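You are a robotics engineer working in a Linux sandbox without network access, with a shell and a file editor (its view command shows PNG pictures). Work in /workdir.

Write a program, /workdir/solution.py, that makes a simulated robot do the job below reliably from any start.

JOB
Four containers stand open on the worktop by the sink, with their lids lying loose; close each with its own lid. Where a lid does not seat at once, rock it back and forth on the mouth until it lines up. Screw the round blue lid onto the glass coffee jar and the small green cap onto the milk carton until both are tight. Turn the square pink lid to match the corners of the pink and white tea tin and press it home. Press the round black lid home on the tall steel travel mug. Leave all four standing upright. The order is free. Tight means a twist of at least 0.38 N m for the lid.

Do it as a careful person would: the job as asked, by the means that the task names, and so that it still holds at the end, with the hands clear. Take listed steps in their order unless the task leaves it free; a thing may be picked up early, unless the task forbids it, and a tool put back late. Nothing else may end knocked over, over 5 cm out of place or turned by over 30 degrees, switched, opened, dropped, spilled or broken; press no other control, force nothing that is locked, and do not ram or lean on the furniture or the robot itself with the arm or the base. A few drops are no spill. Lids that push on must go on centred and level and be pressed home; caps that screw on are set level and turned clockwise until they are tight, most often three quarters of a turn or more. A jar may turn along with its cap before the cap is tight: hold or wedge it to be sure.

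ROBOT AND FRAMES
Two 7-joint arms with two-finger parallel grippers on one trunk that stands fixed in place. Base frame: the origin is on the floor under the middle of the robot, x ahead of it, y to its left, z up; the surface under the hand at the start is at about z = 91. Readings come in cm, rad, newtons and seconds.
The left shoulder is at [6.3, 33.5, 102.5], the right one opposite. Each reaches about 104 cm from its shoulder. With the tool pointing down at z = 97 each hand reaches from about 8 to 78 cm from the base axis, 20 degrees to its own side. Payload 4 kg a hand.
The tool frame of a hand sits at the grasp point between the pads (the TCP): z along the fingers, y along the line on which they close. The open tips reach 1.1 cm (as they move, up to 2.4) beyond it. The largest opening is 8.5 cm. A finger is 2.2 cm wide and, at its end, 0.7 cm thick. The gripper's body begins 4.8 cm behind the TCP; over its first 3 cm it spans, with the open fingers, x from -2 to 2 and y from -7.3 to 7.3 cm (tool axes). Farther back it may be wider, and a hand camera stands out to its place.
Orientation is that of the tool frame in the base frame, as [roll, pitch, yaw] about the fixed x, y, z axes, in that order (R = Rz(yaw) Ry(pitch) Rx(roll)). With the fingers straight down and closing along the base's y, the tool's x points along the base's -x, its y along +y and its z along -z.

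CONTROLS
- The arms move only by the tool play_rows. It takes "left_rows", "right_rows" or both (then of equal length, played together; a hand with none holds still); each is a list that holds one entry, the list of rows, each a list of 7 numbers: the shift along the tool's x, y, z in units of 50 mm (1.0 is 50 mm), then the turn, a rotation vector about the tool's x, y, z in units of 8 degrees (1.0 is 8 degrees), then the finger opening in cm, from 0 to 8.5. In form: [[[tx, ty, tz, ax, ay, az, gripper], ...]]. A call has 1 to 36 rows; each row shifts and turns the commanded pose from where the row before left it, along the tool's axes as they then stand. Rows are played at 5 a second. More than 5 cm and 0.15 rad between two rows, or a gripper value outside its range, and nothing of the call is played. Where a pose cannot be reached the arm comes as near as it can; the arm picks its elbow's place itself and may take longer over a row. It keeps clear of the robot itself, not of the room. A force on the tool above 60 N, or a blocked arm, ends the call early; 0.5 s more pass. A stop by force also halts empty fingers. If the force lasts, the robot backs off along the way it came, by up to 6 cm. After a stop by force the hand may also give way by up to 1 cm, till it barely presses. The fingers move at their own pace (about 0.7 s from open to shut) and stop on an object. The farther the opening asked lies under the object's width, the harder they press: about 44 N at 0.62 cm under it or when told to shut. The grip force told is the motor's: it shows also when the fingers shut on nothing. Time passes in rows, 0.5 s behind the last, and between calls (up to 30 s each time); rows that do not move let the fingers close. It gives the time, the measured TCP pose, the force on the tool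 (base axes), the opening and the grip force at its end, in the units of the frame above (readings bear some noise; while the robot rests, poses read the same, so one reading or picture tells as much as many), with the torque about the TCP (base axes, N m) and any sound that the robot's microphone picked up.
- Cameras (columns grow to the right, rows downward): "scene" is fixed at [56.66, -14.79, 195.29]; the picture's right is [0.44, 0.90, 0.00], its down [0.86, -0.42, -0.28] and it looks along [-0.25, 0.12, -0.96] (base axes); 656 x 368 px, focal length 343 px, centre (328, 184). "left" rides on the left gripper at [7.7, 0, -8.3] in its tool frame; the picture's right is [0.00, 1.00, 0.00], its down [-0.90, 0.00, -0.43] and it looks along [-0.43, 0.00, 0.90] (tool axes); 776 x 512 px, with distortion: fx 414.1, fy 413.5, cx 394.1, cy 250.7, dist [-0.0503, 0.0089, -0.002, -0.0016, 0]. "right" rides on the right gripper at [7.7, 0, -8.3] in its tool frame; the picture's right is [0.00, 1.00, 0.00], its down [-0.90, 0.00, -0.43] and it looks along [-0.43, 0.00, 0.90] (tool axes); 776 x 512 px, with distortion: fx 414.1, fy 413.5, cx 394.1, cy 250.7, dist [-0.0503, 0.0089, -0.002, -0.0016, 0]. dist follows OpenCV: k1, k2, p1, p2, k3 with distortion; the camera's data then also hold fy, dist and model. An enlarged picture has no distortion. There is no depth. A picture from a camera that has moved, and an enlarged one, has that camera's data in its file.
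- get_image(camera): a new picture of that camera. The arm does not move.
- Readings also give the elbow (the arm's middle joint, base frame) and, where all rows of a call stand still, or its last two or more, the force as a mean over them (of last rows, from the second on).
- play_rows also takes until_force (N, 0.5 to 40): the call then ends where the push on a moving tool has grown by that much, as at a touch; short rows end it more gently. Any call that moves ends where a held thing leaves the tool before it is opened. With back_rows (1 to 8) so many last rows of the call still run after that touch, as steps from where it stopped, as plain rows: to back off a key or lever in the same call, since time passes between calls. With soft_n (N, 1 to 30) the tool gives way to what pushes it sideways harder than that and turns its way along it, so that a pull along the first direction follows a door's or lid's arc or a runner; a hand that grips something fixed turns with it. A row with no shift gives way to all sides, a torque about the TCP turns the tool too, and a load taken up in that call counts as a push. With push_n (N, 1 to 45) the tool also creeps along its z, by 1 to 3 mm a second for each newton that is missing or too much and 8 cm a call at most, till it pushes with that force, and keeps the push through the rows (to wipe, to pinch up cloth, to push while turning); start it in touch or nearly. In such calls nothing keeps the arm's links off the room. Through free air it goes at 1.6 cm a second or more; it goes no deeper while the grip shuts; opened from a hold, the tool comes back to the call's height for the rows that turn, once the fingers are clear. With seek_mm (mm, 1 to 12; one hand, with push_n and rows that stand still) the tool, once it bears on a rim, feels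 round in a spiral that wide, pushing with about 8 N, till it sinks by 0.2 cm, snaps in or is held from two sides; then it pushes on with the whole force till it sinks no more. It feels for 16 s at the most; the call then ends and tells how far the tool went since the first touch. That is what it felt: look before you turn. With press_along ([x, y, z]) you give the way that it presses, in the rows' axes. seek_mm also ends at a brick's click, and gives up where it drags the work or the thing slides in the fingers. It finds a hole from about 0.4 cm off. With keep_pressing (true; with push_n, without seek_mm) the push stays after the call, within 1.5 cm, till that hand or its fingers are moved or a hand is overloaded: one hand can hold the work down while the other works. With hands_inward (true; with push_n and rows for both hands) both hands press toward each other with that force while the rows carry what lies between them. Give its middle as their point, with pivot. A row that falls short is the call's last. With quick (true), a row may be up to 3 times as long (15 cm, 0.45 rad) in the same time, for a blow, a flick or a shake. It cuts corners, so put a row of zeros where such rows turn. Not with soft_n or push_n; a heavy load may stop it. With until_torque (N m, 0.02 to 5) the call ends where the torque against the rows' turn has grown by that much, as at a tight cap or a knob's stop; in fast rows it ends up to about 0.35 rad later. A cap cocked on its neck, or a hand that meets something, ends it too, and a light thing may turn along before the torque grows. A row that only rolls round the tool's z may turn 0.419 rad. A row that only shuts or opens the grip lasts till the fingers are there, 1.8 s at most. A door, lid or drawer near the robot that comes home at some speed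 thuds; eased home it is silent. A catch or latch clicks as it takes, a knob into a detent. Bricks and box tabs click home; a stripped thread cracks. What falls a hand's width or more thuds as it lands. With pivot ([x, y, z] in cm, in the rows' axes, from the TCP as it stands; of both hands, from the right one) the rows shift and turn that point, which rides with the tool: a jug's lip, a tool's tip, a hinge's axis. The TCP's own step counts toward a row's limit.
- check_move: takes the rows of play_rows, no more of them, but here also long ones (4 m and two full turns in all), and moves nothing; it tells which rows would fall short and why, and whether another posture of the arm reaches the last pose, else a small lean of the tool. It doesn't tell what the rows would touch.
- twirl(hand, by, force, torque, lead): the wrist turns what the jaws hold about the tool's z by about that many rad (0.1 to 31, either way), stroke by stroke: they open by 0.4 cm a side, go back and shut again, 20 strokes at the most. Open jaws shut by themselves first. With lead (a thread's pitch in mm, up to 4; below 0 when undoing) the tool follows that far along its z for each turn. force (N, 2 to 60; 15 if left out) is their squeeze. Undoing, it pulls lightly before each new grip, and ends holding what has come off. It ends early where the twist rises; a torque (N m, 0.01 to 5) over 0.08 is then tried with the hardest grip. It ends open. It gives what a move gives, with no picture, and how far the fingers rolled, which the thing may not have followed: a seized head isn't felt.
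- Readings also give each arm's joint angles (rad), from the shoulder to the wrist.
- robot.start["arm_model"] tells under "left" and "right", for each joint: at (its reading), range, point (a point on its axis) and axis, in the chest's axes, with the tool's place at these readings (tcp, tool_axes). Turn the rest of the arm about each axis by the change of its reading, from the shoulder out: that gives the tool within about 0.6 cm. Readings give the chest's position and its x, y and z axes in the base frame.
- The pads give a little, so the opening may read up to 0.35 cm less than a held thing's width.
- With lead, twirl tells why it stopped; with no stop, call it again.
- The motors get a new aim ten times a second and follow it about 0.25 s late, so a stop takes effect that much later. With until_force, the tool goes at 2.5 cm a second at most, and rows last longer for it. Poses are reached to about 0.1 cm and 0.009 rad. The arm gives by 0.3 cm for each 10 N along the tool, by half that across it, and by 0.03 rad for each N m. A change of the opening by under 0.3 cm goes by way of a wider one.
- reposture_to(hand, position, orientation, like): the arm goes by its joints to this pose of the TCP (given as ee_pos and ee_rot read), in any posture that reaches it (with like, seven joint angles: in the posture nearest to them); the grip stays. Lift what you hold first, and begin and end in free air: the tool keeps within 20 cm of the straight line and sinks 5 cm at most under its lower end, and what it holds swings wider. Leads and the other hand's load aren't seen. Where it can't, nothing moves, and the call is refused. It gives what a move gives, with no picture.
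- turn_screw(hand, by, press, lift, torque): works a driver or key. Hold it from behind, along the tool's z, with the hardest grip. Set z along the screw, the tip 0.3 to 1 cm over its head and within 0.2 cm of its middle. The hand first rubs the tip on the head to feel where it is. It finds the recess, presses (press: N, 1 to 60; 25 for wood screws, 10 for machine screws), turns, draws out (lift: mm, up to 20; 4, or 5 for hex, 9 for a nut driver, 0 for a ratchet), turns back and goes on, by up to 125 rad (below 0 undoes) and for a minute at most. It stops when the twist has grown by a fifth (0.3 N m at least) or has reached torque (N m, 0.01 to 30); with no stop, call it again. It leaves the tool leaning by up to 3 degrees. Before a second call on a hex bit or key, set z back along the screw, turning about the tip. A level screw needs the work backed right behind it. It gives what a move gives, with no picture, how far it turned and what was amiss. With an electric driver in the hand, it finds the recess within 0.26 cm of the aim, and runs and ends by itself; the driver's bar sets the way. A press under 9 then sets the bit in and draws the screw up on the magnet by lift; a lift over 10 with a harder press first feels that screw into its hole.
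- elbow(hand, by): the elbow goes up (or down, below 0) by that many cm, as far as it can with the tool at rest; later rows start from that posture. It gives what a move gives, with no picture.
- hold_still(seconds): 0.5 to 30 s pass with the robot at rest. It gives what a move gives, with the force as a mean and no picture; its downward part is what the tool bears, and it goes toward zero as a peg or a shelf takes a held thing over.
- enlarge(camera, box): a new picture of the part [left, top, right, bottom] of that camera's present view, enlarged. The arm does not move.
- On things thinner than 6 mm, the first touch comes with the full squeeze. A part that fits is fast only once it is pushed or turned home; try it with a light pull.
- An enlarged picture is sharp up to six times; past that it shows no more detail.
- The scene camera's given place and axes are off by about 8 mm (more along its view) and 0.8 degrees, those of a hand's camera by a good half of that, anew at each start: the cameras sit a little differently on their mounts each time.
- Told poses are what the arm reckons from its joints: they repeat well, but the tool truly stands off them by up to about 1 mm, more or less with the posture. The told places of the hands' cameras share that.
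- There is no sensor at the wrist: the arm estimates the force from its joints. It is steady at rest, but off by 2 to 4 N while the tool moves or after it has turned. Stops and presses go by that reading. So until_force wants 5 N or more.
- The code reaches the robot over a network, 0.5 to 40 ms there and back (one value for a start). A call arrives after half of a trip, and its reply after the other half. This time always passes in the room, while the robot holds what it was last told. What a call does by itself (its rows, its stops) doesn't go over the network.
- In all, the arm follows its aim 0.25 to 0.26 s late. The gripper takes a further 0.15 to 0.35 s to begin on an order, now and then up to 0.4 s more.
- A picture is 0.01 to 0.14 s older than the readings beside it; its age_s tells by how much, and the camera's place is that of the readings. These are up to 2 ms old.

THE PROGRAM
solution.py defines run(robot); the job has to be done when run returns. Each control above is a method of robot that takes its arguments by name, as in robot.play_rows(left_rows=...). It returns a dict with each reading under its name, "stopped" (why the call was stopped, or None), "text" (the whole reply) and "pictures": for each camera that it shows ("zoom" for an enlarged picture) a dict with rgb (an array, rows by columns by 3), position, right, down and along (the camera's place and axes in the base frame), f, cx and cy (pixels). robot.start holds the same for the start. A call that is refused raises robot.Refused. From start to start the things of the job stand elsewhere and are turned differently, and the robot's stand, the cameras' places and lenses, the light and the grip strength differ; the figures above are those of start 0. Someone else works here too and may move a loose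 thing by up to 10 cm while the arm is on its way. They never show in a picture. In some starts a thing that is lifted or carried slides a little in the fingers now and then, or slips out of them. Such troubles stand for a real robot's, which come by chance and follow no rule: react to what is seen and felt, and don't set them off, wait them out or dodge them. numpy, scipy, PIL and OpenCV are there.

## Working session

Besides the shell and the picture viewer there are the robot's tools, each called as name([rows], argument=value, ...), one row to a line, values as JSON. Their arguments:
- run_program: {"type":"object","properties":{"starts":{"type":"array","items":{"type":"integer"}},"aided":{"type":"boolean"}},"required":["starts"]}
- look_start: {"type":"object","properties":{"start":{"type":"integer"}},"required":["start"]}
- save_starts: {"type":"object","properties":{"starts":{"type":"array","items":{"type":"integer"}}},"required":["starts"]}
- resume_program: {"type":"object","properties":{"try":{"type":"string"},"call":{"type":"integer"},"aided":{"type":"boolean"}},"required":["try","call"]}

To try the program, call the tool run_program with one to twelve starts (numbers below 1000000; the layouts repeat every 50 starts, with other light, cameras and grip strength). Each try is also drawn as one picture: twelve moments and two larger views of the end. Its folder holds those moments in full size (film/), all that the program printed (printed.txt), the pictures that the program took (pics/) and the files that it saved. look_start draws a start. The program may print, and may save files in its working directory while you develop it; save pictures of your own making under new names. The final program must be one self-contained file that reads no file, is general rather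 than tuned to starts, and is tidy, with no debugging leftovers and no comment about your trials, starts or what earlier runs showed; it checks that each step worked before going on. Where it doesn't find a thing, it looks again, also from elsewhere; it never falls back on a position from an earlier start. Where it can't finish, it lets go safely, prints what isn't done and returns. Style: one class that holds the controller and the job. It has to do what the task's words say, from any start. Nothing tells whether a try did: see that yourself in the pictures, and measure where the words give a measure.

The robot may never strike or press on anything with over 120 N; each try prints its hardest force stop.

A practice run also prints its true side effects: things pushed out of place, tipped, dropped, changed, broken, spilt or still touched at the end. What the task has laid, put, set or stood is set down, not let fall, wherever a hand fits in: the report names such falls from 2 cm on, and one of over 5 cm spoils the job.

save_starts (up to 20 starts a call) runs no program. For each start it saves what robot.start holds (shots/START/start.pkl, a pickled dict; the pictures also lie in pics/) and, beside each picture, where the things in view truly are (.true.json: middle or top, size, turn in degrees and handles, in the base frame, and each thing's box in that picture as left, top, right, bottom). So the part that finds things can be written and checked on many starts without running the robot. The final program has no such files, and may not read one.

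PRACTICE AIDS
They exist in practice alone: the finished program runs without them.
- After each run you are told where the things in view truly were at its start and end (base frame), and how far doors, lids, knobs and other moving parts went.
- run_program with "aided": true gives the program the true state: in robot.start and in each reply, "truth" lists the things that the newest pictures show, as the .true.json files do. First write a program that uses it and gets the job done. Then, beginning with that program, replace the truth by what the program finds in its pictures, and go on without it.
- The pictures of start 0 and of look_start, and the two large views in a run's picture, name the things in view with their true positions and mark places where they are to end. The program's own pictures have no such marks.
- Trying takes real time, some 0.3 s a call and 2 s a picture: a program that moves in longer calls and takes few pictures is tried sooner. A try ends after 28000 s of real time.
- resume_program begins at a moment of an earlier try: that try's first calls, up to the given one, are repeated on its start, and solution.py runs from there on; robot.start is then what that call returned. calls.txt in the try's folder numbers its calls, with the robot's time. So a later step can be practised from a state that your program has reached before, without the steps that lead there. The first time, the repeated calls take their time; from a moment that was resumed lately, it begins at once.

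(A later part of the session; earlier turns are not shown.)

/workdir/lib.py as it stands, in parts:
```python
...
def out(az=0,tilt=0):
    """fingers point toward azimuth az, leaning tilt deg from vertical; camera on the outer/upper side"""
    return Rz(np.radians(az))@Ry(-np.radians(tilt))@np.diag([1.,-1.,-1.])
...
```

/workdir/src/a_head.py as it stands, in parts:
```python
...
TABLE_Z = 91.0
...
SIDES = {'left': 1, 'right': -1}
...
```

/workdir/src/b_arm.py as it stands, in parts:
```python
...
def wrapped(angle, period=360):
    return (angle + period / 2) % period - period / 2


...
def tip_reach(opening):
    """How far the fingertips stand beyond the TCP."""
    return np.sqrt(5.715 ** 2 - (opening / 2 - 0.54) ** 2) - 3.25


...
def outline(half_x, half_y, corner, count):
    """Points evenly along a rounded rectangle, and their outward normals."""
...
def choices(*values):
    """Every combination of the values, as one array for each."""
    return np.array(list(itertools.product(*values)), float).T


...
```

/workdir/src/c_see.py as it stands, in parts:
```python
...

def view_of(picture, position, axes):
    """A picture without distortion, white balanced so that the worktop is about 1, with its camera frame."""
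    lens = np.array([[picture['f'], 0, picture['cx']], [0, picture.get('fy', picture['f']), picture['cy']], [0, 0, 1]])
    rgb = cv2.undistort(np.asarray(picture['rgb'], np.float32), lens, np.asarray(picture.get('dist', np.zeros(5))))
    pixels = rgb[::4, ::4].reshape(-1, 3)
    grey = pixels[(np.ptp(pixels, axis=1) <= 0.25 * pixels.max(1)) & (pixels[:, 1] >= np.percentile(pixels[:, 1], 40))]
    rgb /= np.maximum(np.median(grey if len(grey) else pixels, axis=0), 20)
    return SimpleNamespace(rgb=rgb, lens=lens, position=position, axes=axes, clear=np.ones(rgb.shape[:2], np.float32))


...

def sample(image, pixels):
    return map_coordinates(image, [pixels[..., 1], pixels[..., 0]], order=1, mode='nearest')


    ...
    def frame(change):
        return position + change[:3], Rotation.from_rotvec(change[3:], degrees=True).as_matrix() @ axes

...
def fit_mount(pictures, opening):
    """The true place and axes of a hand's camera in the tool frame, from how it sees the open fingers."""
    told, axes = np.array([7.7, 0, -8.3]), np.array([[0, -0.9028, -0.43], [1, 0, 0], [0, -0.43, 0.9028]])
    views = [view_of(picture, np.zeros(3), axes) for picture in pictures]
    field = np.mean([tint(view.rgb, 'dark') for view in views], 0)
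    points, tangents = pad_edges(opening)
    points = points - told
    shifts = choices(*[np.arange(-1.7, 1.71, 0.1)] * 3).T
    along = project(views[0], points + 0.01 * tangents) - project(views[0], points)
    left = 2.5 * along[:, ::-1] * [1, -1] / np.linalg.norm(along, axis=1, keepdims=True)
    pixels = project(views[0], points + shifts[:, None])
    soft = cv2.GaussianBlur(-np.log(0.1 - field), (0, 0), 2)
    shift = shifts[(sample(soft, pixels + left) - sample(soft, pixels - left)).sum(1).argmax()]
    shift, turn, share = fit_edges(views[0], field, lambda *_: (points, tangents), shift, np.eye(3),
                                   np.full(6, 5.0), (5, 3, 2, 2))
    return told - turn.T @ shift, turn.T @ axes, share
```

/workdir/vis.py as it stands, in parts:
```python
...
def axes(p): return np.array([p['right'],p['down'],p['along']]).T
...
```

View /workdir/tmp/a.png

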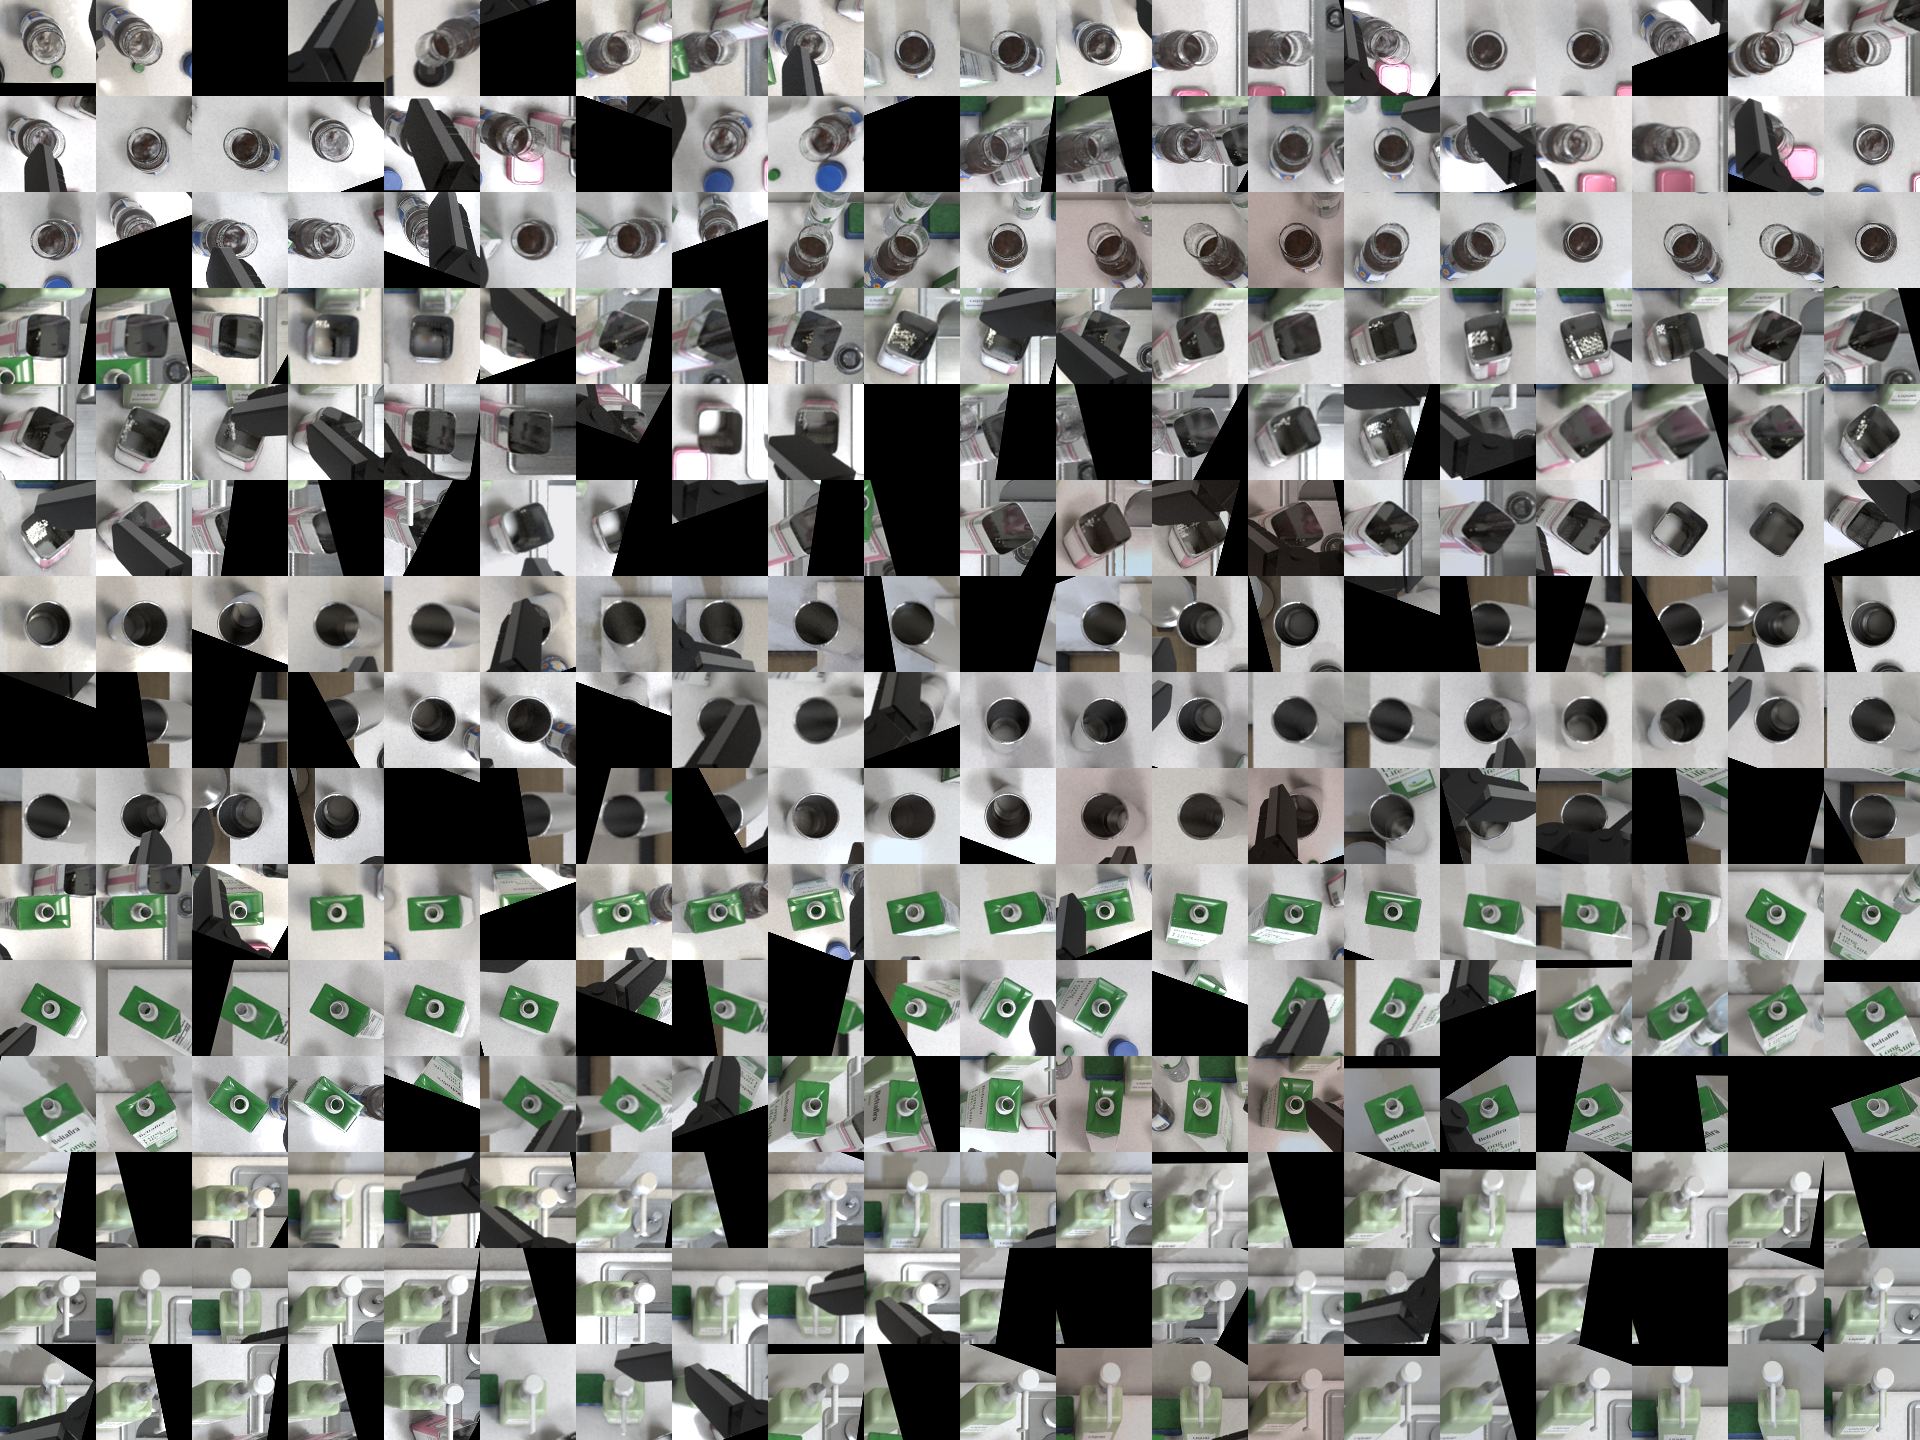

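```bash
cd /workdir && python - <<'E'
p='/workdir/src/c_see.py'; s=open(p).read()
a=s.index('def view_of'); b=s.index('def sample')
s=s[:a]+'''def worktop_colour(pictures):
    """The colour of the pale surfaces that fill most of these pictures."""
    pixels = np.concatenate([picture['rgb'][:320:4, ::4].reshape(-1, 3) for picture in pictures]).astype(np.float32)
    low, high = np.percentile(pixels.sum(1), [35, 80])
    return np.maximum(np.median(pixels[(pixels.sum(1) >= low) & (pixels.sum(1) <= high)], axis=0), 10)


def view_of(picture, position, axes, white):
    """A picture without distortion, scaled so that the worktop is about 1, with its camera's frame."""
    lens = np.array([[picture['f'], 0, picture['cx']], [0, picture.get('fy', picture['f']), picture['cy']], [0, 0, 1]])
    rgb = cv2.undistort(np.asarray(picture['rgb'], np.float32), lens, np.asarray(picture.get('dist', np.zeros(5))))
    rgb /= white
    rgb /= max(np.percentile(rgb[::4, ::4, 1], 70), 0.2)
    clear = np.pad(np.ones(np.subtract(rgb.shape[:2], 6), np.float32), 3)
    return SimpleNamespace(rgb=rgb, lens=lens, position=position, axes=axes, clear=clear)


def project(view, points):
    local = (points - view.position) @ view.axes @ view.lens.T
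    return local[..., :2] / np.maximum(local[..., 2:], 1e-3)


def cover(view, points):
    """Mark the part of a view that lies behind the hull of these points as not seen."""
    if ((points - view.position) @ view.axes[:, 2]).min() > 1:
        cv2.fillConvexPoly(view.clear, cv2.convexHull(project(view, points).astype(np.int32)), 0)


def finger_blocks(opening):
    """Corners of the blocks that hold the fingers and their links, in the tool's axes."""
    half, tip = opening / 2, tip_reach(opening)
    blocks = [choices([-1.2, 1.2], [half - 0.1, half + 0.9], [tip + 0.1, tip - 4]),
              choices([-1.0, 1.0], [half, half + 1.5], [tip - 0.5, tip - 4]),
              choices([-2.1, 2.1], [max(half - 1.5, 0), half + 3.3], [tip - 4, tip - 8])]
    return [block.T * [1, side, 1] for block in blocks for side in (1, -1)]


def tint(rgb, name):
    """How far a colour stands out from the worktop's in the named way; linear, so that edges stay in place."""
    return rgb @ np.array(TINTS[name], np.float32)


def coloured(rgb, name):
    """From 0 to 1, how surely each pixel has the named colour."""
    red, green, blue = np.moveaxis(rgb / (rgb.max(-1, keepdims=True) + 0.05), -1, 0)
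    excess = {'dark': lambda: 0.4 * (0.75 - rgb.max(-1)) - 0.5 * np.maximum(green - red - 0.1, 0),
              'blue': lambda: np.minimum(blue - red - 0.15, blue - green),
              'green': lambda: green - np.maximum(red, blue) - 0.1,
              'pink': lambda: np.minimum(red - green - 0.08, blue - green + 0.08),
              'yellow': lambda: np.minimum(red, green) - blue - 0.35,
              'lime': lambda: np.minimum(green - blue - 0.08, 0.25 - 2 * abs(green - red - 0.12))}[name]()
    return np.clip(excess / 0.1, 0, 1)


def overhead(view, height, origin, shape):
    """A view as it maps onto a level grid at this height (rows along x), and where it is clear."""
    grid = np.c_[[0, CELL, 0], [CELL, 0, 0], np.r_[origin, height] - view.position]
    blur = 0.35 * CELL * view.lens[0, 0] / max(view.position[2] - height, 15)
    warp = dict(M=view.lens @ view.axes.T @ grid, dsize=shape[::-1], flags=cv2.INTER_LINEAR | cv2.WARP_INVERSE_MAP)
    rows, columns = np.indices(shape, np.float32)
    ahead = warp['M'][2, 0] * columns + warp['M'][2, 1] * rows + warp['M'][2, 2] > 5
    away = np.stack([grid[0, 2] + CELL * rows, grid[1, 2] + CELL * columns], -1)
    steep = np.linalg.norm(away, axis=-1) < -2.2 * grid[2, 2]
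    clear = cv2.erode(cv2.warpPerspective(view.clear, **warp), np.ones((3, 3))) * (ahead & steep)
    return cv2.warpPerspective(cv2.GaussianBlur(view.rgb, (0, 0), blur), **warp), clear, away


def find(views, name, foot_z, low, high, taken=()):
    """Search between two corners for a thing by its outlines and colour: its likeliest place and a score up to 1.

    Spots near the places `taken` by other things are left out.
    """
    origin, look = np.subtract(low, 6), LOOKS[name]
    shape = tuple(int(cells) for cells in (np.subtract(high, low) + 12) / CELL + 1)
    yaws = np.arange(0, PERIOD.get(name, 1), 6)
    scores = np.zeros((len(yaws), *shape))
    for colour, half_x, half_y, corner, far_z, near_z in look.outlines:
        field, seen = np.zeros((*shape, 2), np.float32), np.zeros(shape, np.float32)
        for view, (side, height) in itertools.product(views, [(1, far_z), (-1, near_z)]):
            rgb, clear, away = overhead(view, foot_z + height, origin, shape)
            image = cv2.GaussianBlur(tint(rgb, colour), (0, 0), 0.7)
            outward = -np.stack(np.gradient(image), -1)
            outward /= np.sqrt((outward ** 2).sum(-1, keepdims=True) + 0.03 ** 2)
            if colour == 'line':
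                across, along = outward[..., 0], outward[..., 1]
                field += np.stack([across ** 2 - along ** 2, 2 * across * along], -1) * clear[..., None] / 2
            else:
                field += outward * (clear * (side * (outward * away).sum(-1) > 0))[..., None]
            seen += clear / 2
        points, normals = (pair @ [1, 1j] for pair in outline(half_x, half_y, corner, 160))
        for score, turn in zip(scores, np.exp(1j * np.radians(yaws))):
            cells = np.round(points * turn / CELL) + 24 + 24j
            facing = (normals * turn) ** (2 if colour == 'line' else 1)
            kernels = np.zeros((49, 49, 3), np.float32)
            np.add.at(kernels, (cells.real.astype(int), cells.imag.astype(int)),
                      np.c_[facing.real, facing.imag, np.ones(160)] / 160)
            match = sum(cv2.filter2D(field[..., k], -1, kernels[..., k]) for k in (0, 1))
            score += match / np.maximum(cv2.filter2D(seen, -1, kernels[..., 2]), min(0.7 * len(views), 1.2))
    colour, radius, height = look.patch
    maps = [overhead(view, foot_z + height, origin, shape) for view in views]
    size = (2 * int(radius / CELL) + 1,) * 2
    share = (cv2.blur(sum(coloured(rgb, colour) * clear for rgb, clear, _ in maps), size)
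             / (cv2.blur(sum(clear for _, clear, _ in maps), size) + 0.01))
    scores *= np.clip(share / 0.35, 0, 1) / len(look.outlines)
    spots = np.moveaxis(np.indices(shape), 0, -1) * CELL + origin
    scores *= ((spots >= low) & (spots <= high)).all(-1)
    for place, distance in taken:
        scores *= np.linalg.norm(spots - place[:2], axis=-1) > distance
    best = np.unravel_index(scores.argmax(), scores.shape)
    return np.r_[spots[best[1:]], foot_z, yaws[best[0]]], scores[best]


def find_corner(views):
    """The x of the worktop's back edge and the y of its left edge."""
    origin, shape = np.array([20.0, -30.0]), (340, 340)
    steps, seen = np.zeros((2, *shape)), np.zeros(shape)
    for view in views:
        rgb, clear, _ = overhead(view, TABLE_Z, origin, shape)
        slope = np.array(np.gradient(cv2.GaussianBlur(tint(rgb, 'dark'), (0, 0), 0.7)))
        along = np.array([cv2.blur(slope[0], (25, 1)), cv2.blur(slope[1], (1, 25))])
        steps += np.minimum([abs(along[0]) / 0.02, along[1] / 0.05], 1) * clear
        seen += clear
    back = steps[0].sum(1) / (seen.sum(1) + 100)
    left = steps[1].sum(0) / (seen.sum(0) + 100)
    return origin + CELL * np.array([180 + back[180:].argmax(), 160 + left[160:].argmax()])


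'''+s[b:]
s=s.replace("view_of(picture, np.zeros(3), axes) for","view_of(picture, np.zeros(3), axes, worktop_colour(pictures)) for")
open(p,'w').write(s)
open('/workdir/src/a_head.py','a').write('''
CELL = 0.25
PERIOD = {'pink': 90, 'tin': 90, 'carton': 180}
TINTS = {'blue': (-1, 0, 1), 'green': (-1, 2, -1), 'pink': (1.2, -1.5, 0.3), 'dark': (-0.3, -0.4, -0.3),
         'line': (0.5, 0.5, 0.5), 'yellow': (0.5, 0.5, -1), 'lime': (0, 2, -2)}

# How each thing looks from above. An outline is (tint inside, half length, half width, corner radius,
# height of its far side, height of its near side); the patch is (colour, half size, height).
LOOKS = {
    'pink': SimpleNamespace(outlines=[('pink', 4.05, 4.05, 1.5, 1.6, 0.1)], patch=('pink', 4.0, 1.5)),
    'black': SimpleNamespace(outlines=[('dark', 4.1, 4.1, 4.1, 2.1, 0.8)], patch=('dark', 2.8, 2.5)),
    'blue': SimpleNamespace(outlines=[('blue', 3.2, 3.2, 3.2, 2.4, 0.0)], patch=('blue', 2.2, 2.5)),
    'green': SimpleNamespace(outlines=[('green', 1.33, 1.33, 1.33, 0.9, 0.0)], patch=('green', 0.9, 1.0)),
    'tin': SimpleNamespace(outlines=[('dark', 3.55, 3.55, 1.2, 11.3, 11.3)], patch=('dark', 2.8, 11.3)),
    'mug': SimpleNamespace(outlines=[('dark', 3.6, 3.6, 3.6, 15.2, 15.2)], patch=('dark', 2.6, 15.2)),
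    'jar': SimpleNamespace(outlines=[('line', 3.0, 3.0, 3.0, 16.2, 16.2), ('dark', 4.0, 4.0, 4.0, 10.0, 1.0)],
                           patch=('dark', 2.5, 11.0)),
    'carton': SimpleNamespace(outlines=[('green', 4.35, 3.0, 0.1, 19.2, 19.2)], patch=('green', 3.0, 19.2)),
    'soap': SimpleNamespace(outlines=[('lime', 2.3, 3.8, 0.8, 12.5, 0.3)], patch=('lime', 2.5, 11.0)),
    'bottle': SimpleNamespace(outlines=[('yellow', 1.55, 1.55, 1.55, 21.5, 20.0)], patch=('yellow', 1.0, 21.3)),
}
''')
E
cat > tmp/seelib.py <<'E'
import sys,pickle,time,glob
sys.path.insert(0,'/workdir')
from lib import things
exec(''.join(open(f'/workdir/src/{n}.py').read() for n in('a_head','b_arm','c_see')))
np.set_printoptions(precision=2,suppress=True,linewidth=200)
def mk(s,mount,white):
    p,R=s['pose']; pic=s['pic']; v=view_of(pic,p+R@mount[0],R@mount[1],white); v.tag=s['tag']; v.cam=s['cam']
    for b in finger_blocks(8.52): cover(v,p+b@R.T)
    return v
def plane(v,o,eu,ev,ur,vr,s=20,grid=1,gam=.6):
    u=np.arange(ur[0],ur[1],1/s); w=np.arange(vr[1],vr[0],-1/s)
    m=project(v,np.array(o)+u[None,:,None]*np.array(eu)+w[:,None,None]*np.array(ev)).astype(np.float32)
    im=cv2.remap(v.rgb[...,::-1].copy(),m[...,0],m[...,1],cv2.INTER_CUBIC); im=(255*np.clip(im/1.3,0,1)**gam).astype(np.uint8)
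    if grid:
      for a in np.arange(np.ceil(ur[0]/grid)*grid,ur[1],grid):
        for b in np.arange(np.ceil(vr[0]/grid)*grid,vr[1],grid):
            cv2.circle(im,(int(round((a-ur[0])*s)),int(round((vr[1]-b)*s))),2 if (a%(5*grid)==0 and b%(5*grid)==0) else 1,(0,0,255) if (a==0 or b==0) else (0,255,255) if (a%(5*grid)==0 or b%(5*grid)==0) else (0,255,0),-1)
    return im
def bgr(v): return np.ascontiguousarray((255*np.clip(v.rgb[...,::-1]/1.3,0,1)**.7).astype(np.uint8))
def tile(ims,cols,name='/workdir/tmp/a.png'):
    H=max(i.shape[0] for i in ims);W=max(i.shape[1] for i in ims); rows=-(-len(ims)//cols); o=np.zeros((rows*H,cols*W,3),np.uint8)
    for k,i in enumerate(ims): o[k//cols*H:k//cols*H+i.shape[0],k%cols*W:k%cols*W+i.shape[1]]=i
    cv2.imwrite(name,o)
E
cat > tmp/det.py <<'E'
exec(open('/workdir/tmp/seelib.py').read())
D=pickle.load(open('tmp/surv.pkl','rb'))
for name,S,M,T in D:
    W={h:worktop_colour([s['pic'] for s in S if s['cam']==h]) for h in SIDES}
    V=[mk(s,M[s['cam']],W[s['cam']]) for s in S]
    for sel in([2,3,5,6],[2,5]):
        vs=[V[i] for i in sel]; o=[]; t=time.time()
        for n in LOOKS:
            p,sc=find(vs,n,91,(15,-45),(92,38)); p2,sc2=find(vs,n,91,(15,-45),(92,38),[(T[n],3)])
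            e=np.linalg.norm((p-T[n])[:2]); near=min(T,key=lambda k:np.linalg.norm((T[k]-p2)[:2]))
            o.append(f"{n[:3]} {e:.1f} {sc:.2f}/{sc2:.2f}{near[:2]}"+(f" {wrapped(p[3]-T[n][3],PERIOD[n]):.0f}" if n in PERIOD else '')+(str((p-T[n])[:2]) if n=='soap' else ''))
        print(name,'|'.join(o),find_corner(vs)-T['black'][:2]-[52,11],round(time.time()-t))
v=V[2]; cv2.imwrite('tmp/a.png',(bgr(v)*(.6+.4*v.clear[...,None])).astype(np.uint8))
E
python tmp/det.py; grep -c . tmp/planrand.txt; grep NONE tmp/planrand.txt
```

```text
100 pin 0.2 1.00/0.42pi 0|bla 0.2 0.80/0.53ja|blu 0.4 1.11/0.17bl|gre 0.2 0.94/0.42so|tin 0.2 0.83/0.62ja -2|mug 0.1 0.98/0.56bl|jar 0.3 0.55/0.45mu|car 0.0 0.93/0.37ca -3|soa 0.7 0.38/0.23so[ 0.7  -0.05]|bot 0.3 1.17/-0.00pi [-0.25  0.  ] 6
100 pin 0.2 0.59/0.28pi 0|bla 14.8 0.58/0.58ja|blu 0.4 0.54/0.13bl|gre 0.2 1.03/0.44so|tin 0.3 0.78/0.60mu -2|mug 0.1 0.97/0.71ti|jar 1.4 0.51/0.48mu|car 0.0 0.94/0.38ca -3|soa 0.7 0.38/0.24so[ 0.7  -0.05]|bot 0.3 1.20/0.00bo [1. 0.] 4
101 pin 0.2 0.95/0.33pi 0|bla 0.2 0.96/0.54bl|blu 0.0 1.03/0.14bl|gre 0.0 1.03/0.39bo|tin 0.2 0.80/0.61ja -2|mug 0.2 0.98/0.50ja|jar 0.3 0.52/0.45mu|car 0.1 0.95/0.35ca 0|soa 0.3 0.42/0.20so[-0.3   0.15]|bot 0.3 1.24/0.00bo [0.   0.25] 6
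101 pin 0.2 0.93/0.38pi 0|bla 0.2 0.96/0.50ti|blu 0.0 1.03/0.15bl|gre 0.4 0.84/0.44bo|tin 0.2 0.84/0.66ja -2|mug 0.2 0.97/0.56so|jar 0.3 0.69/0.43bl|car 0.1 0.96/0.39ca 0|soa 0.6 0.45/0.23so[-0.55  0.15]|bot 0.5 1.01/0.00bo [0.   0.25] 4
102 pin 0.0 0.96/0.33pi 0|bla 0.2 0.98/0.60ja|blu 0.0 1.03/0.15bl|gre 0.2 1.02/0.37bo|tin 0.1 0.86/0.61ja -2|mug 0.1 0.97/0.59ja|jar 0.4 0.58/0.47mu|car 0.1 0.95/0.36ca -2|soa 0.5 0.40/0.25so[0.5 0. ]|bot 0.5 1.26/0.00bo [1.25 0.  ] 5
102 pin 0.0 0.97/0.37pi 0|bla 0.2 0.95/0.58so|blu 0.0 0.85/0.11bl|gre 0.2 1.00/0.42bo|tin 0.1 0.84/0.71ja -2|mug 0.1 0.98/0.72bl|jar 0.2 0.76/0.59bl|car 0.1 0.95/0.36ca -2|soa 0.8 0.38/0.22so[0.75 0.  ]|bot 89.4 0.00/0.00pi [1.25 0.  ] 4
103 pin 0.0 0.93/0.29pi 0|bla 0.4 0.97/0.53ja|blu 0.4 1.02/0.15bl|gre 0.0 1.04/0.41bo|tin 0.1 0.88/0.66ja 1|mug 0.1 0.98/0.53ja|jar 0.0 0.64/0.43mu|car 0.1 0.96/0.38ca 0|soa 0.6 0.55/0.24so[-0.55  0.05]|bot 0.3 1.25/-0.00pi [ 0.75 -0.25] 6
103 pin 0.0 0.91/0.27pi 0|bla 0.0 1.00/0.61ja|blu 0.4 1.01/0.14bl|gre 0.4 0.85/0.48ca|tin 0.1 0.84/0.70ja 1|mug 0.1 0.97/0.69ja|jar 0.2 0.68/0.50bl|car 0.1 0.96/0.39ca 0|soa 0.6 0.57/0.27so[-0.55  0.05]|bot 0.5 1.01/0.00pi [-0.25  0.  ] 4
105 pin 0.0 0.53/0.16pi -6|bla 0.0 1.01/0.46so|blu 0.2 0.99/0.18bl|gre 0.0 1.08/0.42ca|tin 0.2 0.75/0.60ja 2|mug 0.3 0.98/0.55bl|jar 0.3 0.55/0.51mu|car 0.2 0.94/0.40ca 2|soa 0.8 0.56/0.24so[-0.8 -0.1]|bot 0.1 1.21/-0.00pi [-0.25 -0.25] 6
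105 pin 0.0 0.37/0.13pi 0|bla 35.5 0.56/0.56ja|blu 0.2 0.94/0.15bl|gre 0.4 0.88/0.44so|tin 27.8 0.74/0.74mu -28|mug 0.3 0.99/0.56so|jar 14.5 0.61/0.61mu|car 0.2 0.95/0.40ca 2|soa 0.8 0.55/0.27so[-0.8 -0.1]|bot 0.1 1.20/0.00pi [-0.25 -0.25] 4
106 pin 0.2 0.96/0.36pi 0|bla 0.4 0.94/0.47so|blu 0.2 1.07/0.17ja|gre 0.2 1.04/0.42so|tin 0.1 0.77/0.54ja -4|mug 0.3 0.97/0.64ti|jar 0.2 0.51/0.39mu|car 0.2 0.94/0.35ca 0|soa 0.8 0.42/0.18so[-0.8  0. ]|bot 0.4 1.20/0.00pi [-0.25  0.25] 5
106 pin 0.2 0.95/0.39pi 0|bla 0.2 0.83/0.53ja|blu 0.2 0.85/0.18ja|gre 0.2 1.00/0.60ca|tin 0.2 0.92/0.71bl 2|mug 0.3 0.97/0.81bl|jar 44.9 0.56/0.56bl|car 0.2 0.96/0.39ca 0|soa 0.8 0.37/0.22so[-0.8  0. ]|bot 0.2 1.22/-0.00pi [0.   0.25] 4
108 pin 0.0 0.93/0.32pi 0|bla 0.0 0.99/0.51pi|blu 0.4 0.98/0.15bl|gre 0.2 1.01/0.41so|tin 0.3 0.83/0.65ja 3|mug 0.1 0.98/0.61ja|jar 0.4 0.63/0.42mu|car 0.0 0.94/0.34ca -1|soa 0.6 0.44/0.22so[-0.55 -0.2 ]|bot 0.3 1.19/0.00pi [-0.5  0. ] 5
108 pin 0.0 0.95/0.29pi 0|bla 0.5 1.01/0.52ja|blu 0.0 0.86/0.11bl|gre 0.2 1.02/0.53ca|tin 0.3 0.93/0.81ja 3|mug 0.3 0.98/0.73ja|jar 0.4 0.71/0.52bl|car 0.3 0.94/0.37ca -1|soa 0.4 0.43/0.22so[-0.3 -0.2]|bot 0.3 1.11/-0.00pi [-0.25 -0.25] 4
109 pin 0.0 0.96/0.36pi 0|bla 0.6 1.00/0.58mu|blu 0.4 1.11/0.19bl|gre 0.2 1.03/0.46so|tin 25.8 0.70/0.70ja -21|mug 0.1 0.95/0.62bl|jar 0.1 0.62/0.37mu|car 0.1 0.95/0.40ca 0|soa 1.0 0.52/0.22so[-1.05  0.  ]|bot 0.0 1.20/-0.00pi [0.75 0.25] 5
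109 pin 0.2 0.24/0.10ti -6|bla 0.8 0.63/0.61ja|blu 0.2 0.51/0.14bl|gre 0.2 1.03/0.55ca|tin 25.5 0.75/0.75ja -21|mug 0.1 0.98/0.67ja|jar 0.2 0.67/0.39mu|car 0.1 0.97/0.48ca 0|soa 0.7 0.55/0.25so[0.7  0.25]|bot 0.0 1.18/0.00bo [0.75 0.  ] 4
110 pin 0.0 0.82/0.27pi 0|bla 0.2 0.94/0.51bl|blu 0.0 1.05/0.30pi|gre 0.0 1.05/0.40ca|tin 0.2 0.86/0.70ja 3|mug 0.0 0.97/0.76ti|jar 0.2 0.75/0.44mu|car 0.1 0.96/0.51ca -1|soa 0.8 0.36/0.17so[0.8 0. ]|bot 0.4 1.25/0.00bo [-0.25  0.  ] 6
110 pin 0.0 0.66/0.15pi 0|bla 0.0 0.99/0.54mu|blu 0.0 0.85/0.55pi|gre 0.0 0.86/0.46bo|tin 0.1 0.94/0.73ja -3|mug 0.0 0.96/0.70bl|jar 0.2 0.80/0.59bl|car 0.1 0.95/0.57ca -1|soa 0.6 0.34/0.22so[0.55 0.25]|bot 24.8 0.00/0.00mu [-0.5  0. ] 4
119 pin 0.0 0.81/0.25pi 0|bla 0.0 0.99/0.56pi|blu 0.0 1.00/0.11bo|gre 0.2 1.03/0.43ca|tin 0.1 0.84/0.72ja -5|mug 0.1 0.96/0.43ti|jar 0.1 0.75/0.37so|car 0.2 0.94/0.38ca 2|soa 0.8 0.44/0.31so[-0.8  0. ]|bot 0.2 1.28/0.01bo [-0.25  0.  ] 5
119 pin 0.2 0.40/0.08pi 0|bla 0.0 0.99/0.52ja|blu 0.4 1.01/0.14bl|gre 0.0 0.85/0.46bo|tin 0.4 0.80/0.76ja 1|mug 0.1 0.96/0.66ti|jar 0.1 0.72/0.46bl|car 0.2 0.93/0.35so 2|soa 0.8 0.48/0.35so[-0.8  0. ]|bot 92.4 0.00/0.00pi [-0.25  0.  ] 4
22
2 t77,-15 m48,17 j52,-25 c64,5 s82,-25 pink NONE | bla r 32 45>45 20 c2.1 | blu r 12 45>15 20 c0.8 | HOLD l [-50, 0, 87, 7, 0] T 15 -8 75 r2.5 c3.7 | gre l 22 -60>-15 20 c1.3 | HOLD r [-360, 0, 62, 7, 0] T 28 22 75 r1.6 c4.8 7s
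```

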